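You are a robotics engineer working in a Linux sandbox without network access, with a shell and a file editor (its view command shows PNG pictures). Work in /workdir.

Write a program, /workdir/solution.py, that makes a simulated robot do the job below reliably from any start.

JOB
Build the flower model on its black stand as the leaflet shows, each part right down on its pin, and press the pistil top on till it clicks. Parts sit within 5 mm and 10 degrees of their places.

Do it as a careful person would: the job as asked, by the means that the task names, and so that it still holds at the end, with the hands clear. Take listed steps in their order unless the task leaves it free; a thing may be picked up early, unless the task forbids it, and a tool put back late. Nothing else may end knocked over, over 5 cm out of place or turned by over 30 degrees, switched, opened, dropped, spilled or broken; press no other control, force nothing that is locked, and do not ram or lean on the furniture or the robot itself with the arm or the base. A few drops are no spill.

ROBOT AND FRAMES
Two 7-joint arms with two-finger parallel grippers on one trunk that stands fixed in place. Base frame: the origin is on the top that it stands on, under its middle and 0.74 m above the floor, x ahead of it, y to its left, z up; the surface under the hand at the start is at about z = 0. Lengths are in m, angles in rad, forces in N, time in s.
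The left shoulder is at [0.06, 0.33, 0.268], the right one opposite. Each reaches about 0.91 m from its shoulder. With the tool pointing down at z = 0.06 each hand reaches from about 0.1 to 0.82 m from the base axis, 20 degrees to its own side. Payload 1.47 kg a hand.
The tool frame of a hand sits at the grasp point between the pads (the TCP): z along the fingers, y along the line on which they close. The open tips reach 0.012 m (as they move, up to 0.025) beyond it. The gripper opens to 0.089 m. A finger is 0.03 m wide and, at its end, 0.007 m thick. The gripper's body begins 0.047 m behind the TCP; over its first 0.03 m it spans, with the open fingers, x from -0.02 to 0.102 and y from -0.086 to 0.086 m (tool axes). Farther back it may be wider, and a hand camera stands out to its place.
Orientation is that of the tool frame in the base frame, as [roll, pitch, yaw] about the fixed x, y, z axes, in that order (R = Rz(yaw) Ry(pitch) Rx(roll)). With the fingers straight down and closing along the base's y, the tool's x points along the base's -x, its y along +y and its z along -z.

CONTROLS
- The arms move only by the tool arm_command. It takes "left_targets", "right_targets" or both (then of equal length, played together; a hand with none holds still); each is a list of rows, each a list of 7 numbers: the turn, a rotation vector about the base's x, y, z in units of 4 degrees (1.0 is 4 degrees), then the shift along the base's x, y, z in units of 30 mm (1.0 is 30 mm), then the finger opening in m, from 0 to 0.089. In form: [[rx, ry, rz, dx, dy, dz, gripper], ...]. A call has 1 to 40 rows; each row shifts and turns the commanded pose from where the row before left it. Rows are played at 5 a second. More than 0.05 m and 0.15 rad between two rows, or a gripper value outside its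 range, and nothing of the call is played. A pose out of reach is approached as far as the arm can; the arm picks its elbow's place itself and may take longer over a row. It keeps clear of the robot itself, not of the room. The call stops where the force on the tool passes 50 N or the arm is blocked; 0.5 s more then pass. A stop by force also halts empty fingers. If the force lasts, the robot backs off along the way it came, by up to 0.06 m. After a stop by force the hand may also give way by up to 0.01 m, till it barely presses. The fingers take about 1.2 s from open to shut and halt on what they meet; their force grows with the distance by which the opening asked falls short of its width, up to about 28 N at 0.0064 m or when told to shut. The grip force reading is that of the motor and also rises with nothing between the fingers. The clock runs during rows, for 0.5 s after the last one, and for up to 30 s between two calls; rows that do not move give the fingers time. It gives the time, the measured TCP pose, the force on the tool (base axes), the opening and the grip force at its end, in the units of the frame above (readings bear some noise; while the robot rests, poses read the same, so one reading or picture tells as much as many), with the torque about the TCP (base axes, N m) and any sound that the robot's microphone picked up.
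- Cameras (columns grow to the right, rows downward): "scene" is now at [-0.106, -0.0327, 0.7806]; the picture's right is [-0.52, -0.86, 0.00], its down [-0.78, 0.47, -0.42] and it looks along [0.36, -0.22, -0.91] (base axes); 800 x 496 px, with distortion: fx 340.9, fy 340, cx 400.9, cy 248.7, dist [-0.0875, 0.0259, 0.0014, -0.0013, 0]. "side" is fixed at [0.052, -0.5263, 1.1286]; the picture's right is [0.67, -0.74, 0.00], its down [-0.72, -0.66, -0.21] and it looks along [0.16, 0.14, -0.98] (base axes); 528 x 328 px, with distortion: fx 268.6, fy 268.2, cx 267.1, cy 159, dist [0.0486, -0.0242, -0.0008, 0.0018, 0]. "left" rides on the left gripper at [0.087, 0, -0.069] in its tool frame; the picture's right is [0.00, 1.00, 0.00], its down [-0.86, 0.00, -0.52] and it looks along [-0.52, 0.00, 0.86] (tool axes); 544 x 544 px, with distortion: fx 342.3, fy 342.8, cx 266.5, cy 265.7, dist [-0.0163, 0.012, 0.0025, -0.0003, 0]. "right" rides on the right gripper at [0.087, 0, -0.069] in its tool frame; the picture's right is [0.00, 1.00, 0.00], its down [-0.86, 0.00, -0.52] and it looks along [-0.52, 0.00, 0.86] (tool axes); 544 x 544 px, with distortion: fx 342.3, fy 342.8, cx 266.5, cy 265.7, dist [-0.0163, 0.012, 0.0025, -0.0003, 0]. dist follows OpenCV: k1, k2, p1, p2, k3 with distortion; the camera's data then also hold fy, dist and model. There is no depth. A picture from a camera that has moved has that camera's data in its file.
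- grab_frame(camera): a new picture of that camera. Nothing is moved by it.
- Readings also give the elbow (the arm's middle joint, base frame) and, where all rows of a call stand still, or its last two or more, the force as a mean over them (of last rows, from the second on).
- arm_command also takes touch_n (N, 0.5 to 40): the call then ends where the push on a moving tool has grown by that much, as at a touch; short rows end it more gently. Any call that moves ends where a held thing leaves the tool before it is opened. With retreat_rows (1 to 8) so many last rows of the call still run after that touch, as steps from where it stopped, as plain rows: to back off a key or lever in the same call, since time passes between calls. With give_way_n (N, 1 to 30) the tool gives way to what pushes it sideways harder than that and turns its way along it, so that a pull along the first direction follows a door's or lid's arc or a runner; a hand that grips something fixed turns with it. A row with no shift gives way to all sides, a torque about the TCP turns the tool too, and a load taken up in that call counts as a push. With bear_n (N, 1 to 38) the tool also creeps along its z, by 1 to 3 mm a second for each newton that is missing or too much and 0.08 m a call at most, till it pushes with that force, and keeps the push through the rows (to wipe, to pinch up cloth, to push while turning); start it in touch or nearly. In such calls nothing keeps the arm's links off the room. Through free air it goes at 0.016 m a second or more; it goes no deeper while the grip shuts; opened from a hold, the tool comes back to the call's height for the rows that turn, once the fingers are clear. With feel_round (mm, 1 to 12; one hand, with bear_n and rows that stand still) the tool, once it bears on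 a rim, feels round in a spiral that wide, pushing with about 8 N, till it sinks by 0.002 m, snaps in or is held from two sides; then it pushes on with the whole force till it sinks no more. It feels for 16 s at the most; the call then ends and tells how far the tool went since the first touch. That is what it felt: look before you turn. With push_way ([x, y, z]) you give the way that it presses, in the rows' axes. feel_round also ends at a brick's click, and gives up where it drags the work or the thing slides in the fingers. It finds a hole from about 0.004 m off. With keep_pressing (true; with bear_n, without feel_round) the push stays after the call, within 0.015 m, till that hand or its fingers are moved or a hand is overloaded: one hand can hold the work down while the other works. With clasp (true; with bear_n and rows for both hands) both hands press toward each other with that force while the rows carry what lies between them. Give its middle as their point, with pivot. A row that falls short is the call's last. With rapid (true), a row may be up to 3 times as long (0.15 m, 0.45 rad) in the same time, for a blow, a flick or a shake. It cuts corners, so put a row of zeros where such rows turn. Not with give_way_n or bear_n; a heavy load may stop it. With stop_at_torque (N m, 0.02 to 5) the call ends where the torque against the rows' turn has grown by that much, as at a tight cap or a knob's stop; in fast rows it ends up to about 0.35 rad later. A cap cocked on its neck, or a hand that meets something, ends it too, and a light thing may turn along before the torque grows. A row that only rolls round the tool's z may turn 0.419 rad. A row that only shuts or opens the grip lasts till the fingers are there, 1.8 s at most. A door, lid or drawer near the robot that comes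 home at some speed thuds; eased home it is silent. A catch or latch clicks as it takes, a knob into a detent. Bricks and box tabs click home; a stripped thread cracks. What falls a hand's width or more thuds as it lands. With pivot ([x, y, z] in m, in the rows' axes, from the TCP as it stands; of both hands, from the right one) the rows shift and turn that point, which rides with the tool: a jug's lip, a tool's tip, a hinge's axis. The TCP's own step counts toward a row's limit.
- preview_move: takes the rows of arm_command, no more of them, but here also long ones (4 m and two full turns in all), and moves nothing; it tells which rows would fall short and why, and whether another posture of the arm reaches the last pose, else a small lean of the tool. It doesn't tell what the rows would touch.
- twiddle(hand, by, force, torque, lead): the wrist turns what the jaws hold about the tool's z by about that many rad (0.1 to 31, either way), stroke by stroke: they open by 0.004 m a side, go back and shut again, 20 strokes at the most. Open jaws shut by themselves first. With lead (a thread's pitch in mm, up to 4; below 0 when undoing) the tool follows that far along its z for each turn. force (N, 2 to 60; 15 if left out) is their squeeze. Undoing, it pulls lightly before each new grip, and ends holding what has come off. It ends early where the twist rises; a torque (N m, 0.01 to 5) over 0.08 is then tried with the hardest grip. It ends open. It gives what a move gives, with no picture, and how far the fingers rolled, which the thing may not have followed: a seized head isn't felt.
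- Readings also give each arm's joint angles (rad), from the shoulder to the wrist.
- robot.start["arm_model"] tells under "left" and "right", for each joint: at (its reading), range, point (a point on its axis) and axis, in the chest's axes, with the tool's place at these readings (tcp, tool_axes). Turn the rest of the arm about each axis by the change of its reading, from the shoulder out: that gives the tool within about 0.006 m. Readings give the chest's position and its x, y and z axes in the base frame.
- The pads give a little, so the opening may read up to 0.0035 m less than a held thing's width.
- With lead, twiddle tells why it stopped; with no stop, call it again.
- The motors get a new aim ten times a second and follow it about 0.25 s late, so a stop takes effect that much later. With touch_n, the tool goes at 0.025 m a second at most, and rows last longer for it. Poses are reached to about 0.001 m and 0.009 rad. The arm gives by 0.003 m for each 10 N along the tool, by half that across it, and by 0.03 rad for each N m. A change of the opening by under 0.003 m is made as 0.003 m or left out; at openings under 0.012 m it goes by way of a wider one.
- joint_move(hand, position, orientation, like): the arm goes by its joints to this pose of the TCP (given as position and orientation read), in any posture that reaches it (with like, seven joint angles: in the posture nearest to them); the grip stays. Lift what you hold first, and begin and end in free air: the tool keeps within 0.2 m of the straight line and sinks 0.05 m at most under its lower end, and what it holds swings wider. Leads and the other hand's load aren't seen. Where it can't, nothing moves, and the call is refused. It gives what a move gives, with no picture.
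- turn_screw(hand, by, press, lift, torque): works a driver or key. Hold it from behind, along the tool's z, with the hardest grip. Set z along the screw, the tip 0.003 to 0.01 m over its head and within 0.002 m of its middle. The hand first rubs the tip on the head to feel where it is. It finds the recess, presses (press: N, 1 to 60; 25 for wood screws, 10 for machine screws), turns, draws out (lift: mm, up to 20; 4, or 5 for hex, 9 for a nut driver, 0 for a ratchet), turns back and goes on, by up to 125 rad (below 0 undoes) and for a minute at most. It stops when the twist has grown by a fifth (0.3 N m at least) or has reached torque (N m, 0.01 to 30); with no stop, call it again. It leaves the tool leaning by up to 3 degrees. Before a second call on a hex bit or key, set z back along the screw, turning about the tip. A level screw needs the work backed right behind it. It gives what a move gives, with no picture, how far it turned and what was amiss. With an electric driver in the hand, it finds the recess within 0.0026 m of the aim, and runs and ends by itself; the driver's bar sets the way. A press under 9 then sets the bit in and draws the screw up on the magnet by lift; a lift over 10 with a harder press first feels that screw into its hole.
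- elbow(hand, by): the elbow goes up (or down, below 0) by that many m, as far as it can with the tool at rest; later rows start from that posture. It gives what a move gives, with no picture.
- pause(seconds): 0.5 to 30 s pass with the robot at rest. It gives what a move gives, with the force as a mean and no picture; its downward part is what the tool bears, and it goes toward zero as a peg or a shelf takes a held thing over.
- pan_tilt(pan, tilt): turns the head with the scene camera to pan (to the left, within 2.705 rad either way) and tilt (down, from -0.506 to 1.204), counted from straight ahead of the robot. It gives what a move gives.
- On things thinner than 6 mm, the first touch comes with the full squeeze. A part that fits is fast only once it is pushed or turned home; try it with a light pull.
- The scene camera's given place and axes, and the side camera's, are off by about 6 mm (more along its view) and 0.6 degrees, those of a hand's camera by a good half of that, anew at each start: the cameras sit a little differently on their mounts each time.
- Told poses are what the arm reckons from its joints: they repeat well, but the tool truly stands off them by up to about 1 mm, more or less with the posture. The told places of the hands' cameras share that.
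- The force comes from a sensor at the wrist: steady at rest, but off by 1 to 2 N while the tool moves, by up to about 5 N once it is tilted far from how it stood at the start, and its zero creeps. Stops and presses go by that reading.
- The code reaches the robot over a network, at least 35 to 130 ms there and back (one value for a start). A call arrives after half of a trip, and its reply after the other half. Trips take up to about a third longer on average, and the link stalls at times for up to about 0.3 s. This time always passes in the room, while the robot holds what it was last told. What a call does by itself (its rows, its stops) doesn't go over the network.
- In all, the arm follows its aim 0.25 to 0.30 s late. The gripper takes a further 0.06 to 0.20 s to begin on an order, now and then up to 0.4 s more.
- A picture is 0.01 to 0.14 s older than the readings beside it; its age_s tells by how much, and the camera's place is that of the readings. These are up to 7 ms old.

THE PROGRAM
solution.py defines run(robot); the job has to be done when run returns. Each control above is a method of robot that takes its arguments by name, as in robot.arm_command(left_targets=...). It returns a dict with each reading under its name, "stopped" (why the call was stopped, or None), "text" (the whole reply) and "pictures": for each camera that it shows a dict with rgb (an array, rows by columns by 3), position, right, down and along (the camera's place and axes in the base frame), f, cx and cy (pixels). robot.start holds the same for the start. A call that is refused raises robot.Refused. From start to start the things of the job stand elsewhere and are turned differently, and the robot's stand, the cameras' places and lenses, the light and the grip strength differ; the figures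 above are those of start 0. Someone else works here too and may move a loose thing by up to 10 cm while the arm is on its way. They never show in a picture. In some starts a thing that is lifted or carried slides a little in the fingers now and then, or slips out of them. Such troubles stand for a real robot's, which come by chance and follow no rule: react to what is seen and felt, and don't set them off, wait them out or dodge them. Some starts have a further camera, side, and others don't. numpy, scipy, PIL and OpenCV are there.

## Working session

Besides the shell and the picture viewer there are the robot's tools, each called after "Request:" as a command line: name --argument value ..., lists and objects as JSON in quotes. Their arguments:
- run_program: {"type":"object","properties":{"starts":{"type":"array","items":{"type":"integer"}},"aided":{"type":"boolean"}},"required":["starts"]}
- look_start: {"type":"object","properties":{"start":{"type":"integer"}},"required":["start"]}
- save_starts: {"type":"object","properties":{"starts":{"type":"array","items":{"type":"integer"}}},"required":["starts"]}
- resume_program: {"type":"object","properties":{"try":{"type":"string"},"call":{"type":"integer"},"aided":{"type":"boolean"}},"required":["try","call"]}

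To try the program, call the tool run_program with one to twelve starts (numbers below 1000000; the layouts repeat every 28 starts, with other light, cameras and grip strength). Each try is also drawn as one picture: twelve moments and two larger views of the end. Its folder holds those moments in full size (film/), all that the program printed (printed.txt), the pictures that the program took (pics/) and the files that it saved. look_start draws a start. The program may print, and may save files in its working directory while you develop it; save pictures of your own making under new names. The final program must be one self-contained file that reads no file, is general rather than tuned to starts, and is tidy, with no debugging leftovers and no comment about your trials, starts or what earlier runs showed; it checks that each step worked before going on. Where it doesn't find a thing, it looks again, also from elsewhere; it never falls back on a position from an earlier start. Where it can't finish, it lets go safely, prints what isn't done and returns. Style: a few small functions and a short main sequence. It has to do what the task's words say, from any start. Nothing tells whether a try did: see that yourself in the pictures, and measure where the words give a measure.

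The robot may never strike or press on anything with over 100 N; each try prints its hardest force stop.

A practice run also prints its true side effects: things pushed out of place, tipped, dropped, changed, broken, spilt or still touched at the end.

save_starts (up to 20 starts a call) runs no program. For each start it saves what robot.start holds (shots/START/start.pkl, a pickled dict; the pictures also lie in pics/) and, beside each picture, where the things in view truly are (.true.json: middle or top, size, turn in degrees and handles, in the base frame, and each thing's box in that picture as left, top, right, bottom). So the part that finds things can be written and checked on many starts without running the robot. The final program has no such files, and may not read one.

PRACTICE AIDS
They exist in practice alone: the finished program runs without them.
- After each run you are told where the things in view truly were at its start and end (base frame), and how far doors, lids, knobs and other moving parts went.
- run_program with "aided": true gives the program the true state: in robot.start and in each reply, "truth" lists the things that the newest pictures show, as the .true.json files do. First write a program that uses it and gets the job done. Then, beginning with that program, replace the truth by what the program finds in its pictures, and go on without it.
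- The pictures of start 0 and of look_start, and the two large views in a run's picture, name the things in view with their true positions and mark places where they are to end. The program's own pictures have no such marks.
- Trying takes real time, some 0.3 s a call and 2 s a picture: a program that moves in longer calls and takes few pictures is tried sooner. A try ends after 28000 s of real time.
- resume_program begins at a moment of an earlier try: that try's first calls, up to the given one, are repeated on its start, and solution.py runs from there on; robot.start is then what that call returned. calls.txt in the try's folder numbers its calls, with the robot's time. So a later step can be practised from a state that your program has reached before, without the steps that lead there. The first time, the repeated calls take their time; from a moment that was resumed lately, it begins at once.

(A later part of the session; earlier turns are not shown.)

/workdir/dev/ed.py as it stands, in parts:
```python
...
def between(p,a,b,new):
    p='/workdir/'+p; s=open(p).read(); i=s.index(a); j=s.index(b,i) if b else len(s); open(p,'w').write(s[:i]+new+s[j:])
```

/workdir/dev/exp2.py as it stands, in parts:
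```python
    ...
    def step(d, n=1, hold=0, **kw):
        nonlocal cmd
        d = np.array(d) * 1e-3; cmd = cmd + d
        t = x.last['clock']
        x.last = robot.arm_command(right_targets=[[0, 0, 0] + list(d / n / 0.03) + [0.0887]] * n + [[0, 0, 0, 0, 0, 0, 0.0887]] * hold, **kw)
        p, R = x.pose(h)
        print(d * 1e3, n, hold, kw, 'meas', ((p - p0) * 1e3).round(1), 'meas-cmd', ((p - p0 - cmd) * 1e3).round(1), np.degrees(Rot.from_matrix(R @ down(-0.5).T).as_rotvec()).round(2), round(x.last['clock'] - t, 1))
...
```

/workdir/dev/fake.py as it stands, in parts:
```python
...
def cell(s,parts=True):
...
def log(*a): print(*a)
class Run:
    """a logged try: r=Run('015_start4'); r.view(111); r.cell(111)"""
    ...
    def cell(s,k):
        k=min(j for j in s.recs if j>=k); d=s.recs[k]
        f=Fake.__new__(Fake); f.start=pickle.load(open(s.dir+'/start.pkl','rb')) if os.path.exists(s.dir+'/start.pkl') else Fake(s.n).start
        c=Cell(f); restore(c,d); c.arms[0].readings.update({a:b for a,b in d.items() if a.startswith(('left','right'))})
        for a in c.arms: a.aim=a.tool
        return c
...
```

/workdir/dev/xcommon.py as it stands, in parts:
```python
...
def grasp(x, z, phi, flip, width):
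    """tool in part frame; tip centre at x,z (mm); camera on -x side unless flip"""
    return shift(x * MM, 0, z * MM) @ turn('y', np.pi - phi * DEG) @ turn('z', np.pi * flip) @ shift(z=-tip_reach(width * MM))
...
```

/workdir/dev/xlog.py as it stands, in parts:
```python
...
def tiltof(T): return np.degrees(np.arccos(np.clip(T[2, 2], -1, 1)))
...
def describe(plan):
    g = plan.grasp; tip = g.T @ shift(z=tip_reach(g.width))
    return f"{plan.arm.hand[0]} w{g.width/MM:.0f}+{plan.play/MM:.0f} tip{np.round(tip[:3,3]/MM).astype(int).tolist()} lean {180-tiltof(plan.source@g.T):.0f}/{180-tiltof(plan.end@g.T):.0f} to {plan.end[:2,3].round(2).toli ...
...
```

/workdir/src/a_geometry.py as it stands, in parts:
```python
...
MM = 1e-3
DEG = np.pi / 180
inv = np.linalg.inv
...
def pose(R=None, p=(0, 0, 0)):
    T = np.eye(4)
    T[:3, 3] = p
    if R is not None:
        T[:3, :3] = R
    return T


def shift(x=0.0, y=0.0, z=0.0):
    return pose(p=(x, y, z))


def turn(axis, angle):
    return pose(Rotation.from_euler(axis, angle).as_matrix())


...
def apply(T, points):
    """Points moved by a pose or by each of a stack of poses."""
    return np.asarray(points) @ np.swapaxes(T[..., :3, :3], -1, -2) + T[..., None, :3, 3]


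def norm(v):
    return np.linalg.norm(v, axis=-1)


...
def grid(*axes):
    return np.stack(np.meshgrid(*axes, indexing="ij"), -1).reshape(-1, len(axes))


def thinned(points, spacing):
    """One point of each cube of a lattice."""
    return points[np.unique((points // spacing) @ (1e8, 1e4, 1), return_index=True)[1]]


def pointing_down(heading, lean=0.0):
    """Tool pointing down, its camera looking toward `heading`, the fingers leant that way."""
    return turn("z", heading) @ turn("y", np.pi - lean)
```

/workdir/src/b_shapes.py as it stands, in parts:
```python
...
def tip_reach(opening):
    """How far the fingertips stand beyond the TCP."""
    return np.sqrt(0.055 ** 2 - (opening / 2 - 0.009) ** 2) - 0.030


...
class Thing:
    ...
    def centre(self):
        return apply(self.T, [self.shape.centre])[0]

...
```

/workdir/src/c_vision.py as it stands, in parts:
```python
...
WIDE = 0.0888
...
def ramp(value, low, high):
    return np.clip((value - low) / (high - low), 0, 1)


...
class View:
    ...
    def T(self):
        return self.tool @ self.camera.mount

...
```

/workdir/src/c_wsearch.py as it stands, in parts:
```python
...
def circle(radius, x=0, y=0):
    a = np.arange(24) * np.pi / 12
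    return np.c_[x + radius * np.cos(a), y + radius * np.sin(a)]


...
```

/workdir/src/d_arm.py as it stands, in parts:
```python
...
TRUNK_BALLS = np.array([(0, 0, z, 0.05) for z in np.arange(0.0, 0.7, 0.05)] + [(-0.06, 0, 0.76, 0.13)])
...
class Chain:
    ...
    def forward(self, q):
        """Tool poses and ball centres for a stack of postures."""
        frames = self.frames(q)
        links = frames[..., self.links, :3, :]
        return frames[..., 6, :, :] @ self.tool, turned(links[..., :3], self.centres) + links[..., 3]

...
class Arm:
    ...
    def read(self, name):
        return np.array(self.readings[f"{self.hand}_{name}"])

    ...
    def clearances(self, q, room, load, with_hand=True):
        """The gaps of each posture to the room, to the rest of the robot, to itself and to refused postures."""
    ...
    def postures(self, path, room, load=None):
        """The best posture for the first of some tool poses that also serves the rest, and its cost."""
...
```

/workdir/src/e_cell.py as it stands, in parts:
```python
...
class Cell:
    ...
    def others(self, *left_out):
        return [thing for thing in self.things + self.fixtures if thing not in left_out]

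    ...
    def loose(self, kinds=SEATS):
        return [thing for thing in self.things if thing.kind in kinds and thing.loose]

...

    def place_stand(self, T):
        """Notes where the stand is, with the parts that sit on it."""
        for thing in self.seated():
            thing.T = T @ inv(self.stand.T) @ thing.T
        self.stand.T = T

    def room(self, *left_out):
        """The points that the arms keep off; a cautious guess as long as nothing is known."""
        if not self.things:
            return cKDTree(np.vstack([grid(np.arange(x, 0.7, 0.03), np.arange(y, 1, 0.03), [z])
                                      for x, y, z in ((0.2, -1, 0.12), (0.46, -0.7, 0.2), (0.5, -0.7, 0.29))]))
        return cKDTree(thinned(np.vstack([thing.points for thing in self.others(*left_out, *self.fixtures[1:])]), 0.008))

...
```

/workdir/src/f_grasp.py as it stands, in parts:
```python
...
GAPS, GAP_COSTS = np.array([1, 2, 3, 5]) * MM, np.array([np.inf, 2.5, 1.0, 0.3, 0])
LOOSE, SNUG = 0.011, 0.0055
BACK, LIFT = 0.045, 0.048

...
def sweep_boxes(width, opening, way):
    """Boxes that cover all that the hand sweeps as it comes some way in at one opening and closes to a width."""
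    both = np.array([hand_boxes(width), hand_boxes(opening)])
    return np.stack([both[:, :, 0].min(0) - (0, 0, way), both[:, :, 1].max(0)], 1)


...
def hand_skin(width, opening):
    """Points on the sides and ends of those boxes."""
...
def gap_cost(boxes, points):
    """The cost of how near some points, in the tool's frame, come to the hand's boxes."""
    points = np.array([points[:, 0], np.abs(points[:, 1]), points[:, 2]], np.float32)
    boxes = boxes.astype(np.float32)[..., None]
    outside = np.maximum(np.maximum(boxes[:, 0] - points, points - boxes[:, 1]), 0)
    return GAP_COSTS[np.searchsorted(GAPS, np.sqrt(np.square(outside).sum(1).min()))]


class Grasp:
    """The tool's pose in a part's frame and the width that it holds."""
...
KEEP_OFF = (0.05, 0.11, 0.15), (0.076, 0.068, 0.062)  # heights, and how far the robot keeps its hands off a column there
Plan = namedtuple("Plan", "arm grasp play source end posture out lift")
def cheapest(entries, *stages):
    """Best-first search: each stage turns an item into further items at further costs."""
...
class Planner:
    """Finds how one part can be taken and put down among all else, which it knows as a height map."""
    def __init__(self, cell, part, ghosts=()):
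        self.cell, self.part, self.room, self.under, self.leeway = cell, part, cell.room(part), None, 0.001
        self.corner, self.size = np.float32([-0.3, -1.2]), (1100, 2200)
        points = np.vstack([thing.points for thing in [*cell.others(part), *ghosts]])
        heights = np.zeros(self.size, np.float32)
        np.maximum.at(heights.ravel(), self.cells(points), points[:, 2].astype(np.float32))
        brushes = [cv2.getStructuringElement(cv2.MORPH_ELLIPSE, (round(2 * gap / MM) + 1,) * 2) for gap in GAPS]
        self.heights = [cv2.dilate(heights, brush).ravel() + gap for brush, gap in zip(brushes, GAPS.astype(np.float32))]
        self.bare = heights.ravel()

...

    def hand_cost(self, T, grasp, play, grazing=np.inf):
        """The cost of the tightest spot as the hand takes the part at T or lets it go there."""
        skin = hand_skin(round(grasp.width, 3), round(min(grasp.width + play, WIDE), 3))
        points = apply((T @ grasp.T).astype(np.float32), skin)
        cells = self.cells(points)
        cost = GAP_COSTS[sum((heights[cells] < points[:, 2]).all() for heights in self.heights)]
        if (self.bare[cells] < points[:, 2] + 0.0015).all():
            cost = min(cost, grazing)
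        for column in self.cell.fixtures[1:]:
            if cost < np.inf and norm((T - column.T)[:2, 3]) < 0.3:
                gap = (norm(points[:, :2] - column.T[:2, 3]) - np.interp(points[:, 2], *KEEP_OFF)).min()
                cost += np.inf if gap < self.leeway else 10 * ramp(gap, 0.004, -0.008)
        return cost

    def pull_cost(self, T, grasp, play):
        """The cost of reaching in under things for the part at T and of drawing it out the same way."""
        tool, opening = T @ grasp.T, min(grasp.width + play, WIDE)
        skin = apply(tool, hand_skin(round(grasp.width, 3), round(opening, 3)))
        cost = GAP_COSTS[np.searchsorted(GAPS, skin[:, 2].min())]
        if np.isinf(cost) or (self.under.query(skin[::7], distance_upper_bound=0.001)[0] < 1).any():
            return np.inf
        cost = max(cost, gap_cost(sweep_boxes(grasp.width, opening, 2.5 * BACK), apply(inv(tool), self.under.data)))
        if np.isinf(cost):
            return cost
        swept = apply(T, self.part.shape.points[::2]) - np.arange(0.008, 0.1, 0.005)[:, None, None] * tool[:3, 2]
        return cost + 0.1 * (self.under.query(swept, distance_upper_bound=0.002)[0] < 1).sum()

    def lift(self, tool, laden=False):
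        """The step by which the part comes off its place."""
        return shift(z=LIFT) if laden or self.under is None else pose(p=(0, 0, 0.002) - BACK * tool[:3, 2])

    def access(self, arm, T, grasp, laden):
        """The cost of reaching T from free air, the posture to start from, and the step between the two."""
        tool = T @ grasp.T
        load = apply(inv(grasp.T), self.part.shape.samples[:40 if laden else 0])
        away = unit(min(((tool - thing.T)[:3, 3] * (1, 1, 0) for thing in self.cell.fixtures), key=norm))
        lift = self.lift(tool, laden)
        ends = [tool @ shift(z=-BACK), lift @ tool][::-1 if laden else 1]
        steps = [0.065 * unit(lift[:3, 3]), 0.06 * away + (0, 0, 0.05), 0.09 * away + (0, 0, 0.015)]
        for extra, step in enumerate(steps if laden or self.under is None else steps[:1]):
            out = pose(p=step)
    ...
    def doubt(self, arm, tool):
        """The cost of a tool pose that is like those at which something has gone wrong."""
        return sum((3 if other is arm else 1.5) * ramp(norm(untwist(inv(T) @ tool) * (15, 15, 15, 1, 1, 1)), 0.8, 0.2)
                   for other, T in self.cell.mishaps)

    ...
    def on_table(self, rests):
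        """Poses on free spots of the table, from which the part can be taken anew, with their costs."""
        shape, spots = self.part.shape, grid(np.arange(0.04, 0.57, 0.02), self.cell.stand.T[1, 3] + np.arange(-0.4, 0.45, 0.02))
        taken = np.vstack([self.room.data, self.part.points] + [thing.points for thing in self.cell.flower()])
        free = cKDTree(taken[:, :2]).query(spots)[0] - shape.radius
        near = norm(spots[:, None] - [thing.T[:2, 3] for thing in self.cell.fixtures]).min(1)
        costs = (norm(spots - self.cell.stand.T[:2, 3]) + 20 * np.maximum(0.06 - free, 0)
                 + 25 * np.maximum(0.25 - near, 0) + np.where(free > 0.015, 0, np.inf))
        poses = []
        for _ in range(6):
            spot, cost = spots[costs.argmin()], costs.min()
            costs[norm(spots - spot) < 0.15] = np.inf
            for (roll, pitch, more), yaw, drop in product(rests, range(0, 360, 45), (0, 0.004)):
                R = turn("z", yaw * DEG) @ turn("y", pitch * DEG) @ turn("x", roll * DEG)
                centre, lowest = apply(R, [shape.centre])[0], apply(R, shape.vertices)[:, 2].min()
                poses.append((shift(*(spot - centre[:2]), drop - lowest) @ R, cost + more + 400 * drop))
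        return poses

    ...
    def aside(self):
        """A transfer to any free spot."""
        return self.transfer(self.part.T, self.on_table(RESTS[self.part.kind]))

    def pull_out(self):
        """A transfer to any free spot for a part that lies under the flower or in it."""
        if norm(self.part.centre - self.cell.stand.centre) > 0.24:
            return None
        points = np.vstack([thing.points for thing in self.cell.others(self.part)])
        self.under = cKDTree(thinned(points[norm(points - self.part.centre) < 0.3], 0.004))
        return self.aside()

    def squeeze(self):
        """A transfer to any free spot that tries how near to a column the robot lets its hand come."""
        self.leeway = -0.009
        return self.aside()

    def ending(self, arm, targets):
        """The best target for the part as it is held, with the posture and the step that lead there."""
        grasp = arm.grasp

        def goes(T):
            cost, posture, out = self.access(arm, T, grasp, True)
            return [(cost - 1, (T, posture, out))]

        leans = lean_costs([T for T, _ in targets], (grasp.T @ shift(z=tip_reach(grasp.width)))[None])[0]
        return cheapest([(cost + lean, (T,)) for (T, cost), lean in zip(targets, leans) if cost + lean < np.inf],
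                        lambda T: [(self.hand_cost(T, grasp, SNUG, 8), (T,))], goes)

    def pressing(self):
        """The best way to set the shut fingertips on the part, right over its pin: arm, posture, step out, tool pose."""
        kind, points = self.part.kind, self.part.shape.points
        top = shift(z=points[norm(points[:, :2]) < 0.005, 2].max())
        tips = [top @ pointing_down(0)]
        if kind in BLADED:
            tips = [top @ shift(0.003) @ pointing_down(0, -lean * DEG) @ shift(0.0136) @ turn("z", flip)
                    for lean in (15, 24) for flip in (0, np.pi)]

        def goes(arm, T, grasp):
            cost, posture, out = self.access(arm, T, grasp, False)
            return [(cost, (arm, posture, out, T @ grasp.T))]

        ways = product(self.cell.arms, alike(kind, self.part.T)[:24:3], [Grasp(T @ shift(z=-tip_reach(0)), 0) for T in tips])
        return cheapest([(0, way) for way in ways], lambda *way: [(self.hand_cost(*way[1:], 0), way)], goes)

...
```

```bash
cd /workdir/dev; cat > t35.py <<'EOF'
from fake import *
import re
np.set_printoptions(precision=2,suppress=True,linewidth=200)
c=cell(0)
for d in sorted(glob.glob('/workdir/runs/02[16]_start*')):
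    if not os.path.exists(d+'/log.txt'): continue
    L=open(d+'/log.txt').read().split('\n')
    B=[(int(l.split()[0]),np.array(eval(l.split('BLACKLIST')[1]))) for l in L if 'BLACKLIST' in l]
    if not B: continue
    r=Run(os.path.basename(d))
    for k,q in B:
        try: c=r.cell(k)
        except ValueError: c=r.cell(max(r.recs))
        kk=max(j for j in r.recs if j<=k); h=r.recs[min([j for j in r.recs if j>=k] or [kk])]['hand']
        a=c.arms[h=='right']; T,cen=a.chain.forward(q)
        R=a.chain.radii; D=norm(cen[:,None]-cen[None])-R[:,None]-R[None]
        sub=D[11:,:10]; i,j=np.unravel_index(sub[:,:6].argmin(),sub[:,:6].shape); i2,j2=np.unravel_index(D[15:,6:11].argmin(),D[15:,6:11].shape)
        print(os.path.basename(d),k,h[0],q,'cl',(a.clearances(q[None],c.room(),np.zeros((0,3)))[0,:3]/MM).round(),'upper',i+11,j,round(sub[i,j]/MM),'fore',i2+15,j2+6,round(D[i2+15,j2+6]/MM),T[:3,3],round(180-tiltof(T)))
print(a.chain.limits.T)
EOF
OMP_NUM_THREADS=1 python t35.py
```

```text
021_start13 429 r [ 0.55 -0.52  1.39  1.8   0.74  0.64  0.53] cl [366.  44. 290.] upper 11 5 295 fore 16 10 117 [-0.3   0.18  0.45] 48
021_start13 431 r [ 0.53 -0.56  1.38  1.87  0.74  0.55  0.58] cl [363.  48. 279.] upper 11 3 284 fore 16 10 116 [-0.27  0.2   0.43] 50
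021_start8 649 r [-0.63 -0.73  1.32  2.8  -2.19 -1.4  -0.06] cl [63. 41. 15.] upper 15 1 20 fore 16 10 25 [ 0.05 -0.15  0.13] 31
026_start13 331 l [-0.47 -0.42  1.78  2.8   1.61 -0.92 -1.72] cl [63. 31. 47.] upper 12 0 52 fore 16 10 63 [0.38 0.15 0.26] 77
026_start13 332 l [-0.44 -0.39  1.7   2.8   1.65 -0.92 -1.71] cl [72. 41. 46.] upper 12 0 51 fore 16 10 63 [0.39 0.17 0.26] 75
026_start13 349 l [-0.4  -0.09  2.32  2.96  1.78 -1.18 -1.74] cl [49. 20. 19.] upper 12 0 24 fore 15 10 42 [0.25 0.11 0.21] 70
026_start13 352 l [-0.39 -0.21  2.35  2.95  1.74 -1.17 -1.76] cl [53. 22. 23.] upper 12 0 28 fore 15 10 43 [0.25 0.09 0.22] 75
026_start13 356 l [-0.32 -0.2   2.24  2.96  1.79 -1.15 -1.65] cl [50. 21. 16.] upper 12 0 21 fore 15 10 45 [0.26 0.12 0.22] 74
026_start13 496 l [-0.81 -0.07  1.29  1.39 -1.25  2.76 -2.9 ] cl [230. 155. 170.] upper 26 5 175 fore 19 9 -23 [0.28 0.36 0.63] 74
026_start13 531 l [ 0.04 -0.42  1.09  2.85  1.53 -1.27 -1.89] cl [234.  77.  38.] upper 12 0 43 fore 15 10 35 [0.37 0.23 0.4 ] 97
026_start13 538 l [-0.32 -0.66  1.59  2.79  1.86 -1.19 -1.98] cl [52. 21. 50.] upper 12 0 55 fore 15 10 42 [0.33 0.22 0.38] 101
026_start13 540 l [-0.24 -0.6   1.49  2.79  1.92 -1.24 -1.95] cl [62. 31. 50.] upper 12 0 55 fore 15 10 37 [0.32 0.25 0.38] 98
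026_start13 541 l [-0.29 -0.6   1.56  2.8   1.8  -1.21 -1.93] cl [59. 28. 46.] upper 12 0 51 fore 15 10 40 [0.33 0.22 0.38] 100
026_start13 545 l [-0.34 -0.67  1.6   2.8   1.78 -1.23 -1.95] cl [52. 21. 46.] upper 12 0 51 fore 15 10 38 [0.33 0.21 0.4 ] 106
026_start5 855 l [ 0.58 -0.04  0.29  1.78  0.16  2.75  2.88] cl [343.  99.  81.] upper 26 4 86 fore 19 9 -21 [0.15 0.18 0.45] 78
026_start5 1000 l [-1.85 -0.48  1.26  2.59 -2.66 -1.13  2.14] cl [ 43. 133.  13.] upper 21 0 18 fore 16 10 47 [0.21 0.36 0.14] 19
026_start9 202 l [-0.28 -0.93  0.93  2.5  -2.47 -1.35 -0.28] cl [71. 38. 30.] upper 19 0 35 fore 15 10 29 [0.13 0.13 0.21] 3
026_start9 207 l [-0.22 -0.94  0.96  2.65 -2.34 -1.29 -0.47] cl [56. 26. 17.] upper 19 0 22 fore 15 10 34 [0.1  0.13 0.17] 2
026_start9 213 l [-0.2  -0.96  1.07  2.71 -2.33 -1.29 -0.55] cl [60. 29. 11.] upper 19 0 16 fore 15 10 34 [0.08 0.15 0.14] 6
[[-3.05 -2.02 -3.05 -0.05 -3.05 -1.66 -3.05]
 [ 3.05  2.06  3.05  3.16  3.05  3.11  3.05]]
```

```bash
cd /workdir/dev; cat > t36.py <<'EOF'
from fake import *
np.set_printoptions(precision=2,suppress=True,linewidth=200)
rows=[]
for d in sorted(glob.glob('/workdir/runs/02[16]_start*')):
    if not os.path.exists(d+'/views.pkl'): continue
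    r=Run(os.path.basename(d)); c=r.cell(max(r.recs))
    for k,rec in r.recs.items():
        h=rec['hand']; a=c.arms[h=='right']; q=np.array(rec[h+'_joint angles']); T,cen=a.chain.forward(q)
        R=a.chain.radii; D=norm(cen[:,None]-cen[None])-R[:,None]-R[None]
        tr=(norm(cen[4:,None]-TRUNK_BALLS[:,:3])-R[4:,None]-TRUNK_BALLS[:,3]).min()
        rows.append((*q,D[19,9]/MM,D[11:13,:2].min()/MM,D[19,:2].min()/MM,tr/MM,D[15:,6:11].min()/MM))
R=np.array(rows); print(len(R))
for j,name in zip(range(7,12),('cam-fore','wrist-sh','cam-sh','trunk','hand-fore')):
    print(name); print(R[R[:,j].argsort()[:7]].round(2))
print('j4',R[R[:,3].argsort()[::-1][:8]].round(2))
EOF
OMP_NUM_THREADS=1 python t36.py
```

```text
5391
cam-fore
[[ -0.67   0.16  -0.11   1.95   0.4    2.    -2.74 102.68 342.71 248.29 249.36  65.4 ]
 [  0.6    0.67   0.19   1.18   0.29   2.04  -2.62 102.79 488.06 382.01 159.17  60.21]
 [  0.43   0.93   1.24   1.58  -0.65   1.96  -2.75 107.66 382.12 281.57 102.06  68.12]
 [  1.27   0.48  -0.25   1.43  -0.04   1.88   2.88 114.13 450.31 333.7   57.8   72.51]
 [  0.56   0.82   0.22   1.14   0.22   1.92  -2.71 115.86 492.56 393.18 175.59  70.19]
 [ -0.78  -0.71  -0.45   2.36  -0.04   1.93  -2.64 117.85 236.97 114.73 115.36  68.46]
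 [ -0.78  -0.71  -0.45   2.36  -0.04   1.93  -2.64 117.88 237.03 114.55 115.68  68.4 ]]
wrist-sh
[[  0.44   0.01   0.66   3.01   2.02  -1.08  -0.14 171.61  14.65 122.46 119.63  50.96]
 [ -2.21   1.18   1.46   2.92  -1.36   0.27  -0.26 323.63  15.56 237.83 357.54 116.84]
 [  0.43  -0.16   0.63   2.99   2.1   -1.06  -0.35 176.89  21.27 125.08 119.65  52.7 ]
 [  0.44  -0.18   0.64   2.98   2.12  -1.04  -0.34 179.26  22.71 122.55 117.62  53.97]
 [  0.43  -0.17   0.63   2.98   2.11  -1.05  -0.35 178.72  24.52 124.18 117.92  53.65]
 [  0.43  -0.18   0.63   2.98   2.11  -1.04  -0.34 179.28  24.52 123.78 117.82  53.97]
 [  0.43  -0.14   0.64   2.98   2.1   -1.07  -0.34 174.97  25.02 125.95 117.69  51.84]]
cam-sh
[[  0.41  -0.56  -0.6    2.8    2.7   -0.74   0.18 224.33 101.84  14.41 232.4   75.65]
 [  0.09   0.37  -1.58   2.72  -2.62  -0.95  -0.3  193.97  93.01  16.24 239.35  61.15]
 [  2.22  -0.12   0.24   2.64   2.87  -1.06  -0.41 176.86 159.22  17.27  61.24  52.4 ]
 [ -0.36  -0.51   1.     2.39  -2.67  -1.09  -0.52 174.36 198.26  20.54  86.95  50.28]
 [ -0.81  -0.19  -0.47   2.57  -2.67  -1.16  -0.56 163.91 161.1   20.67 192.9   44.5 ]
 [ -0.4   -0.47   1.06   2.43  -2.66  -1.02  -0.52 185.67 185.54  21.07  87.7   56.1 ]
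 [ -0.78  -0.19  -0.49   2.57  -2.67  -1.16  -0.56 164.54 160.07  22.   193.52  44.83]]
trunk
[[  0.96  -0.47   0.5    2.92   0.1    0.61  -1.91 278.63  75.34 176.62   2.55 112.12]
 [  1.59   1.08  -1.49   2.92  -2.54  -0.45  -1.93 262.49  32.97 106.1    7.28  89.86]
 [ -0.05   0.55   1.52   2.38  -0.93   0.97  -1.09 309.32 179.84 287.69   9.76 107.18]
 [ -0.09   0.37   1.69   2.02  -0.39   1.2    1.98 242.51 289.64 337.52  10.11  99.67]
 [  1.14  -0.57   0.39   2.79  -2.83  -0.85   2.29 238.93 120.11 134.59  11.07  67.91]
 [  2.53  -0.46  -0.51   3.02  -0.9    1.13   2.71 210.34  33.76  90.94  12.   108.75]
 [  0.02   0.42   1.29   2.3   -0.2    1.1   -2.4  225.91 221.57 191.46  13.1  106.39]]
hand-fore
[[  1.05  -0.48   0.56   1.14  -2.02   2.88   0.28 136.31 468.72 527.75  37.14  -5.07]
 [  0.89  -0.45  -0.4    2.38  -2.84  -1.46   1.   129.85 223.47 133.52 137.83  18.25]
 [  0.4   -0.5   -0.26   2.42  -2.75  -1.42   1.13 141.5  214.97 140.74 168.28  22.04]
 [  1.89  -0.45  -1.12   1.97   2.73  -1.4    0.37 121.66 306.03 110.04 272.91  24.78]
 [ -0.42  -0.44   0.98   2.03  -2.76  -1.38   0.78 134.47 295.48 164.45  77.46  25.44]
 [ -0.72   0.32  -0.26   1.54   2.67  -1.36  -1.38 160.1  425.03 352.11 273.68  27.14]
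 [  0.53   0.6    0.83   1.95   2.7   -1.35   1.64 170.56 314.51 186.41  45.58  27.59]]
j4 [[  1.18  -0.48   0.21   3.04  -0.09   0.53  -1.82 284.83  47.76 168.11  34.75 112.21]
 [  2.53  -0.46  -0.51   3.02  -0.9    1.13   2.71 210.34  33.76  90.94  12.   108.75]
 [ -0.71  -0.87   0.09   3.02   0.04   1.    -1.39 292.23  65.41 161.22  69.48 105.19]
 [  0.44   0.01   0.66   3.01   2.02  -1.08  -0.14 171.61  14.65 122.46 119.63  50.96]
 [ -0.36  -0.8    0.06   3.    -0.04   1.13  -0.38 329.66  70.35 210.94 133.91 109.43]
 [  2.45  -0.88  -0.41   3.    -0.84   1.51   2.48 180.4   47.17  77.82  27.12  90.5 ]
 [ -0.39  -0.8    0.08   2.99  -0.01   1.13  -0.4  329.08  71.27 209.77 126.74 109.04]
 [  0.43  -0.16   0.63   2.99   2.1   -1.06  -0.35 176.89  21.27 125.08 119.65  52.7 ]]
```

```bash
cd /workdir; cp -r src my/src_ctx10a; cat dev/ed.py; cat > dev/e40.py <<'EOF'
from ed import *
# ---- planner: drag
between('f_grasp.py','    def hand_cost(','    def lift(','''    def hand_cost(self, T, grasp, play, grazing=np.inf):
        """The cost of the tightest spot as the hand takes the part at T or lets it go there."""
        skin = hand_skin(round(grasp.width, 3), round(min(grasp.width + play, WIDE), 3))
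        points = apply((T @ grasp.T).astype(np.float32), skin)
        cells = self.cells(points)
        cost = GAP_COSTS[sum((heights[cells] < points[:, 2]).all() for heights in self.heights)]
        if (self.bare[cells] < points[:, 2] + 0.0015).all():
            cost = min(cost, grazing)
        return cost + self.column_cost(points) if cost < np.inf else cost

    def column_cost(self, points):
        """The cost of how near points of the hand come to the column of an arm."""
        axis = min((column.T[:2, 3] for column in self.cell.fixtures[1:]), key=lambda axis: norm(axis - points[0, :2]))
        gap = (norm(points[:, :2] - axis) - np.interp(points[:, 2], *KEEP_OFF)).min()
        return np.inf if gap < 0.001 else 10 * ramp(gap, 0.004, -0.008)

    def look_under(self):
        """Notes the points of all that is near the part, for ways in which the hand reaches under things."""
        points = np.vstack([thing.points for thing in self.cell.others(self.part)])
        self.under = cKDTree(thinned(points[norm(points - self.part.centre) < 0.32], 0.004))

    def under_cost(self, tool, width, opening):
        """The cost of the tightest spot as the hand reaches in under things along its own axis."""
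        skin = apply(tool, hand_skin(round(width, 3), round(opening, 3)))
        cost = GAP_COSTS[np.searchsorted(GAPS, skin[:, 2].min())] + self.column_cost(skin)
        if np.isinf(cost) or (self.under.query(skin[::7], distance_upper_bound=0.001)[0] < 1).any():
            return np.inf
        return max(cost, gap_cost(sweep_boxes(width, opening, 2.5 * BACK), apply(inv(tool), self.under.data)))

    def scrape_cost(self, T, step):
        """The cost of what the part meets as it is shifted from T by a step."""
        swept = apply(T, self.part.shape.points[::2]) + (0, 0, 0.002) + np.linspace(0.1, 1, 18)[:, None, None] * step
        return 0.1 * (self.under.query(swept, distance_upper_bound=0.002)[0] < 1).sum()

    def pull_cost(self, T, grasp, play):
        """The cost of reaching in under things for the part at T and of drawing it out the same way."""
        tool = T @ grasp.T
        cost = self.under_cost(tool, grasp.width, min(grasp.width + play, WIDE))
        return cost + self.scrape_cost(T, -0.1 * tool[:3, 2]) if cost < np.inf else cost

''')
sub('f_grasp.py','self.cell, self.part, self.room, self.under, self.leeway = cell, part, cell.room(part), None, 0.001','self.cell, self.part, self.room, self.under = cell, part, cell.room(part), None')
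between('f_grasp.py','    def pull_out(','    def ending(','''    def pull_out(self):
        """A transfer to any free spot for a part that lies under the flower or in it."""
        self.look_under()
        return self.aside() if norm(self.part.centre - self.cell.stand.centre) < 0.24 else None

    def ways_out(self):
        """Level steps that bring the part into the open, with their costs."""
        self.look_under()
        own, tall = self.part.points[::8, :2], cKDTree(self.under.data[self.under.data[:, 2] > 0.013, :2])
        steps = [np.r_[step, 0] for length in (0.03, 0.05, 0.08) for step in circle(length)]
        return [(step, self.scrape_cost(self.part.T, step) + 8 * ramp(tall.query(own + step[:2])[0], 0.1, 0).mean()
                 + 10 * norm(step) + 100 * self.cell.off_table(self.part.centre + step)) for step in steps]

    def drag(self):
        """A plan to set the shut fingertips on top of the part and to drag it into the open."""
        part, steps = self.part, sorted(self.ways_out(), key=lambda each: each[1])[:24]
        tops = thinned(apply(part.T, part.shape.samples[part.shape.sample_normals @ part.T[2, :3] > 0.6]), 0.008)
        turns = [pointing_down(heading * DEG, lean * DEG) @ turn("z", roll * DEG) for lean in (0, 15, 30, 45, 58, 70)
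                 for heading in range(0, 360, 20 if lean else 90) for roll in range(0, 360 if lean else 90, 45)]
        tips = [R @ pose(p=(*(np.clip(5 * R[2, :2], -1, 1) * (0.014, 0.006)), -tip_reach(0))) for R in turns]

        def comes(tool):
            above = shift(z=HOVER) @ tool
            if np.isinf(gap_cost(sweep_boxes(0, 0, BACK), apply(inv(above), part.points[::2]) - (0, 0, 0.004))):
                return []
            return [(self.under_cost(tool, 0, 0) + self.under_cost(above, 0, 0), (tool,))]

        def drags(tool):
            return [(cost - steps[0][1], (tool, step)) for step, cost in steps]

        def passes(tool, step):
            return [(max(self.under_cost(pose(p=share * step) @ tool, 0, 0) for share in (1, 0.66, 0.33)), (tool, step))]

        def goes(tool, step):
            out, plans = pose(p=-2.5 * BACK * tool[:3, 2]), []
            for arm in self.cell.arms:
                path = [out @ shift(z=HOVER) @ tool, tool, pose(p=step) @ tool, out @ pose(p=step) @ tool]
                posture, cost = arm.postures(path, self.room)
                plan = Plan(arm, Grasp(inv(part.T) @ tool, 0), 0, part.T, pose(p=step) @ part.T, posture, out, None)
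                plans.append((0.6 * cost - 1 + self.doubt(arm, tool), plan))
            return plans

        return cheapest([(40 * norm((top - part.centre)[:2]) + 3 * (1 + tip[2, 2]), (pose(p=top) @ tip,))
                         for top in tops for tip in tips], comes, drags, passes, goes)

''')
sub('f_grasp.py','BACK, LIFT = 0.045, 0.048','BACK, LIFT, HOVER = 0.045, 0.048, 0.008')
sub('f_grasp.py','''        shape, spots = self.part.shape, grid(np.arange(0.04, 0.57, 0.02), self.cell.stand.T[1, 3] + np.arange(-0.4, 0.45, 0.02))
''','''        shape, spots = self.part.shape, grid(*[np.arange(*ends, 0.02) for ends in self.cell.work_area().T])
''')
sub('e_cell.py','''    def place_stand(self, T):''','''    def work_area(self):
        """The low and the high corner of the stretch of table on which parts may be laid."""
        return np.array([(0.04, -0.4), (0.57, 0.45)]) + (0, self.stand.T[1, 3])

    def off_table(self, point):
        """How far a point lies outside that stretch."""
        return norm(point[:2] - np.clip(point[:2], *self.work_area()))

    def place_stand(self, T):''')
EOF
cd dev; PYTHONPATH=. python e40.py; cat lib.py | head -30
cat > t37.py <<'EOF'
from fake import *
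cases=[('026_start1',595,'sepal'),('026_start11',685,'sepal'),('026_start12',963,'stamen'),('026_start5',771,'petal'),('026_start8',582,'cup')]
for name,k,kind in cases:
    r=Run(name); c=r.cell(k); p=min(c.loose([kind]),key=lambda p:norm(p.centre-c.stand.centre))
    t=time.time(); P=Planner(c,p); pl=P.drag()
    print(name,kind,p.centre.round(3).tolist(),c.stand.T[:2,3].round(3).tolist(),pl and (describe(pl),(pl.end-pl.source)[:2,3]/MM,(pl.source@pl.grasp.T)[:3,2].round(2).tolist()),round(time.time()-t),flush=True)
EOF
OMP_NUM_THREADS=1 python t37.py
```

```text
def sub(p,a,b,n=1):
    p='/workdir/'+p; s=open(p).read(); assert a in s,(p,a); open(p,'w').write(s.replace(a,b) if n==0 else s.replace(a,b,n))
def between(p,a,b,new):
    p='/workdir/'+p; s=open(p).read(); i=s.index(a); j=s.index(b,i) if b else len(s); open(p,'w').write(s[:i]+new+s[j:])
"""loads src/*.py into this module + helpers for offline work"""
import glob,pickle,json,time,sys,os
for _f in sorted(glob.glob('/workdir/src/[a-z]_*.py')): exec(compile(open(_f).read(),_f,'exec'))
np.set_printoptions(suppress=True,precision=2,linewidth=160)
def loadview(f,cams,hand=None):
    d=pickle.load(open(f,'rb')); h=hand or d.get('hand','right')
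    v=View(cams[h],d['pic'],d[h+'_position'],d[h+'_opening']); v.name=f.split('/')[-1][:-4]; v.side=h; v.d=d; return v
def survey(s):
    d=glob.glob(f'/workdir/runs/01[01]_start{s}')[0]; cams={'left':Camera(),'right':Camera()}
    c=f'/workdir/my/cal{s}.pkl'
    if os.path.exists(c):
        for h,(m,w) in pickle.load(open(c,'rb')).items(): cams[h].mount,cams[h].wood=m,w
    views=[loadview(f,cams) for f in sorted(glob.glob(d+'/survey_*.pkl'))]
    if not os.path.exists(c):
        for h in cams: cams[h].calibrate([v for v in views if v.side==h])
        pickle.dump({h:(k.mount,k.wood) for h,k in cams.items()},open(c,'wb'))
    return views,cams
def mosaic(views,z=0.01,res=0.001,xr=(-0.05,0.68),yr=(-1.0,0.7),nearest=False):
    xs=np.arange(xr[1],xr[0],-res); ys=np.arange(yr[1],yr[0],-res); P=grid(xs,ys,[z]); st=[];ds=[]
    for v in views:
        uv=v.project(P); ok=sample(v.free,uv)>0
        c=sample(v.rgb,uv).astype(np.float32); c[~ok]=np.nan; st.append(c.astype(np.float16)); ds.append(np.where(ok,norm(P[:,:2]-v.T[:2,3]),9))
    if nearest: m=np.array(st)[np.argmin(ds,0),np.arange(len(P))]
    else:
        import warnings; warnings.simplefilter('ignore'); m=np.nanmean(np.array(st,np.float32),0)
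    return np.nan_to_num(m).reshape(len(xs),len(ys),3).astype(np.uint8)[...,::-1].copy()
def sheet(ims,cols,out):
    H=max(i.shape[0] for i in ims);W=max(i.shape[1] for i in ims); rows=(len(ims)+cols-1)//cols
    m=np.zeros((rows*H,cols*W,3),np.uint8)
    for k,i in enumerate(ims): m[k//cols*H:k//cols*H+i.shape[0],k%cols*W:k%cols*W+i.shape[1]]=iTraceback (most recent call last):
  File "/workdir/dev/e40.py", line 3, in <module>
    between('f_grasp.py','    def hand_cost(','    def lift(','''    def hand_cost(self, T, grasp, play, grazing=np.inf):
    ~~~~~~~^^^^^^^^^^^^^^^^^^^^^^^^^^^^^^^^^^^^^^^^^^^^^^^^^^^^^^^^^^^^^^^^^^^^^^^^^^^^^^^^^^^^^^^^^^^^^^^^^^^^^^^^^^^^^^
            """The cost of the tightest spot as the hand takes the part at T or lets it go there."""
            ^^^^^^^^^^^^^^^^^^^^^^^^^^^^^^^^^^^^^^^^^^^^^^^^^^^^^^^^^^^^^^^^^^^^^^^^^^^^^^^^^^^^^^^^
    ...<37 lines>...
    
    
    ''')
    ^^^^
  File "/workdir/dev/ed.py", line 4, in between
    p='/workdir/'+p; s=open(p).read(); i=s.index(a); j=s.index(b,i) if b else len(s); open(p,'w').write(s[:i]+new+s[j:])
                       ~~~~^^^
FileNotFoundError: [Errno 2] No such file or directory: '/workdir/f_grasp.py'
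Traceback (most recent call last):
  File "/workdir/dev/t37.py", line 5, in <module>
    t=time.time(); P=Planner(c,p); pl=P.drag()
                                      ^^^^^^
AttributeError: 'Planner' object has no attribute 'drag'
```

```bash
cd /workdir/dev; cat > ed.py <<'EOF'
import os
def path(p): return next(q for q in ('/workdir/'+p,'/workdir/src/'+p) if os.path.exists(q))
def sub(p,a,b,n=1):
    p=path(p); s=open(p).read(); assert a in s,(p,a); open(p,'w').write(s.replace(a,b) if n==0 else s.replace(a,b,n))
def between(p,a,b,new):
    p=path(p); s=open(p).read(); i=s.index(a); j=s.index(b,i) if b else len(s); open(p,'w').write(s[:i]+new+s[j:])
EOF
PYTHONPATH=. python e40.py; OMP_NUM_THREADS=1 python t37.py
```

```text
026_start1 sepal [0.117, -0.024, 0.014] [0.317, -0.122] ('l w0+0 tip[7, -3, 0] lean 0/0 to [0.14, -0.08]', array([ -0., -80.]), [-0.0, -0.0, -1.0]) 6
026_start11 sepal [0.212, -0.239, 0.014] [0.337, -0.226] ('l w0+0 tip[32, 14, 21] lean 15/15 to [0.12, -0.18]', array([-69.3,  40. ]), [-0.26, -0.0, -0.97]) 3
026_start12 stamen [0.272, 0.12, 0.02] [0.316, 0.05] ('r w0+0 tip[-8, 6, 47] lean 15/15 to [0.27, 0.17]', array([-20.7,  77.3]), [-0.04, -0.25, -0.97]) 3
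026_start5 petal [0.187, 0.345, 0.01] [0.302, -0.089] ('l w0+0 tip[26, -4, 33] lean 15/15 to [0.16, 0.36]', array([21.2, 21.2]), [-0.24, -0.09, -0.97]) 3
026_start8 cup [0.051, -0.41, 0.008] [0.22, -0.106] ('r w0+0 tip[2, -9, 19] lean 45/45 to [0.05, -0.49]', array([ -0., -80.]), [-0.12, 0.7, -0.71]) 4
```

```bash
cd /workdir; sed -n '/^def stand_out/,/^def pale_samples/p' src/c_wsearch.py; cat dev/exp13.py | head -40
```

```text
def stand_out(image, outline, yaw=0.0, width=3):
    """How much an outline (mm), set on each cell of a top view, differs from what is around it."""
    cells = apply(turn("z", yaw), np.c_[outline, 0 * outline[:, 0]])[:, 1::-1] * MM / CELL
    half = int(np.abs(cells).max()) + width + 2
    inside = cv2.fillConvexPoly(np.zeros((2 * half + 1,) * 2, np.uint8), (16 * (cells + half)).astype(np.int32), 1, shift=4)
    brush = cv2.getStructuringElement(cv2.MORPH_ELLIPSE, (2 * width + 1,) * 2)
    inner, outer = inside - cv2.erode(inside, brush), cv2.dilate(inside, brush) - inside
    return cv2.filter2D(image, -1, inner / inner.sum() - outer / outer.sum(), borderType=cv2.BORDER_CONSTANT)


def locate(views, marks, allowed, yaws=(0,), known=()):
    """Where on the table some marks (colours, height, outline) show best."""
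    tops = [colour_field(views, TABLE + (0, 0, z * MM), names, known) for names, z, _ in marks]
    scores = np.array([sum(stand_out(top, mark[2], yaw * DEG) for top, mark in zip(tops, marks)) for yaw in yaws])
    k, i, j = np.unravel_index(np.where(allowed, scores, -9).argmax(), scores.shape)
    return pose(p=TABLE[i, j]) @ turn("z", yaws[k] * DEG)


def assembly(seated):
    """The shape of the stand with some parts on it."""
    return Shape(SHAPES["stand"].solids + [placed(part.seat, solid) for part in seated for solid in part.shape.solids], 0.02)


def find_stand(views, seated, before=None):
    """The pose of the stand, which may bear some parts already and is turned much as it was before."""
    whole = assembly(seated)
    T = locate(views, [(["green"], 72, circle(71)), (["green", "dark"], 18, circle(100))], True)
    T = T if before is None else pose(before[:3, :3], T[:3, 3])
    sight = Sight(best_views(views, T[:3, 3] + (0, 0, 0.07), 4))
    T = max((sight.fit(whole, T @ turn("z", yaw * DEG), (5, 3, 2), FLAT) for yaw in range(-36, 36, 9)),
            key=lambda T: sight.support(whole, T))
    if before is None:
        sight = Sight(best_views(views, T[:3, 3], 8), [Thing("stand", T @ shift(z=-0.002))])
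        pins = Shape([placed(seat, FLAT_PIN) for seat in SEATS["leaf"]])
        T = max((T @ turn("z", yaw * DEG) for yaw in range(0, 360, 72)), key=lambda T: sight.support(pins, T))
    return Sight(sight.views).fit(whole, T, (2, 1.5), FLAT)


def find_furnishings(views, stand):
    """The things around the stand that must be left alone."""
    ahead, left = np.moveaxis(TABLE[..., :2] - stand.T[:2, 3], -1, 0)
    board = [(["board"], 10, rectangle(-119, 119, -126, 126))]
    spices = [(["green"], 85, circle(9, -32, 0)), (["yellow"], 85, circle(9, -32, -58)),
              (["dark"], 15, circle(9, -102, 75)), (["dark"], 105, circle(7, 35, 0))]
    found = {}
    for kind, marks, allowed, yaws in (
            ("left board", board, (left > 0.2) & (left < 0.4), range(-16, 17, 2)),
            ("right board", board, (left < -0.2) & (left > -0.4), range(-16, 17, 2)),
            ("leaflet", [(["pale"], 8, rectangle(0, 200, -210, 210))], (ahead > 0.08) & (abs(left) < 0.2), range(-10, 11)),
            ("spices", spices, abs(left) > 0.3, [0])):
        T = locate(views, marks, allowed, yaws, [stand])
        if kind != "spices":
            T = Sight(best_views(views, T[:3, 3], 6), [stand]).fit(SHAPES[kind], T, (5, 3, 2), FLAT)
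        found[kind] = Thing(kind, T)
    return found


def pale_samples(kind):

_slide_on = slide_on
def raw(arm, n=3, **o):
    r = arm.call('arm_command', **{f'{arm.hand}_targets': [[0, 0, 0, 0, 0, 0, arm.asked]] * n}, **o)
    return r
def slide_on(cell, arm, end):
    part, pin = arm.part, PIN_HEIGHTS[arm.part.kind]
    first = True
    for offset in [(0, 0), (0, 1.5), (0, -1.5), (2.5, 0), (0, 2.5), (-3, -2)]:
        for method in ('plain', 'hard', 'give', 'feel'):
            if offset == (0, 0) and method != 'plain' or method in ('plain', 'hard', 'give') and norm(offset) > 3: continue
            arm.move(shift(z=pin + 0.009) @ cell.stand.T @ end @ arm.grasp.T, touch_n=2 * TOUCH)
            arm.swing(arm.posture, arm.posture) if False else None
            view, slid = look_at_hand(cell, arm)
            place = seat_in(cell, view, part, end)
            way = unit((place - view.T)[:3, 3] * (1, 1, 0))
            tool0 = place @ arm.grasp.T
            tool = pose(p=np.array(offset) * MM @ np.array([way, np.cross((0, 0, 1), way)])) @ tool0
            t0 = arm.readings['clock']
            arm.move(shift(z=pin + 0.003) @ tool, stride=0.003, touch_n=TOUCH)
            f0 = arm.read('ft_force')
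            try:
                if method == 'plain': ok = arm.move(shift(z=pin - 0.008) @ tool, stride=0.0007, touch_n=3.5)
                if method == 'hard': ok = arm.move(shift(z=pin - 0.008) @ tool, stride=0.0007, touch_n=9)
                if method == 'give': ok = arm.move(shift(z=pin - 0.008) @ tool, stride=0.0007, touch_n=6, give_way_n=1.5)
                if method == 'feel':
                    ok = arm.move(shift(z=pin - 0.008) @ tool, stride=0.0007, touch_n=3.5)
                    if not ok:
                        r = raw(arm, bear_n=6, feel_round=5, push_way=[0, 0, -1])
                        log('   text', r['text'][:500].replace('\n', ' | ') if first else [l for l in r['text'].split('\n') if 'fe' in l.lower()[:200] and not l.startswith(('left', 'right'))][:2]); first = False
                        arm.aim = arm.tool
            except robot_.Refused as e:
                log('   refused', e); ok = None
            d = (arm.tool - tool0)[:3, 3]
            log('EXP', part.kind, method, offset, ok, 'depth', round((pin - d[2]) / MM, 1), 'at', np.array([d @ way, d @ np.cross((0, 0, 1), way)]) / MM, 'rot', untwist(inv(tool0) @ arm.tool)[3:] / DEG, 'dF', arm.read('ft_force') - f0, 't', round(arm.readings['clock'] - t0, 1))
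            if method == 'give': arm.aim = arm.tool
            arm.move(shift(z=pin + 0.006 - d[2]) @ arm.aim, stride=0.003, touch_n=12)
    _slide_on(cell, arm, end)
def _run(robot):
    global robot_
```

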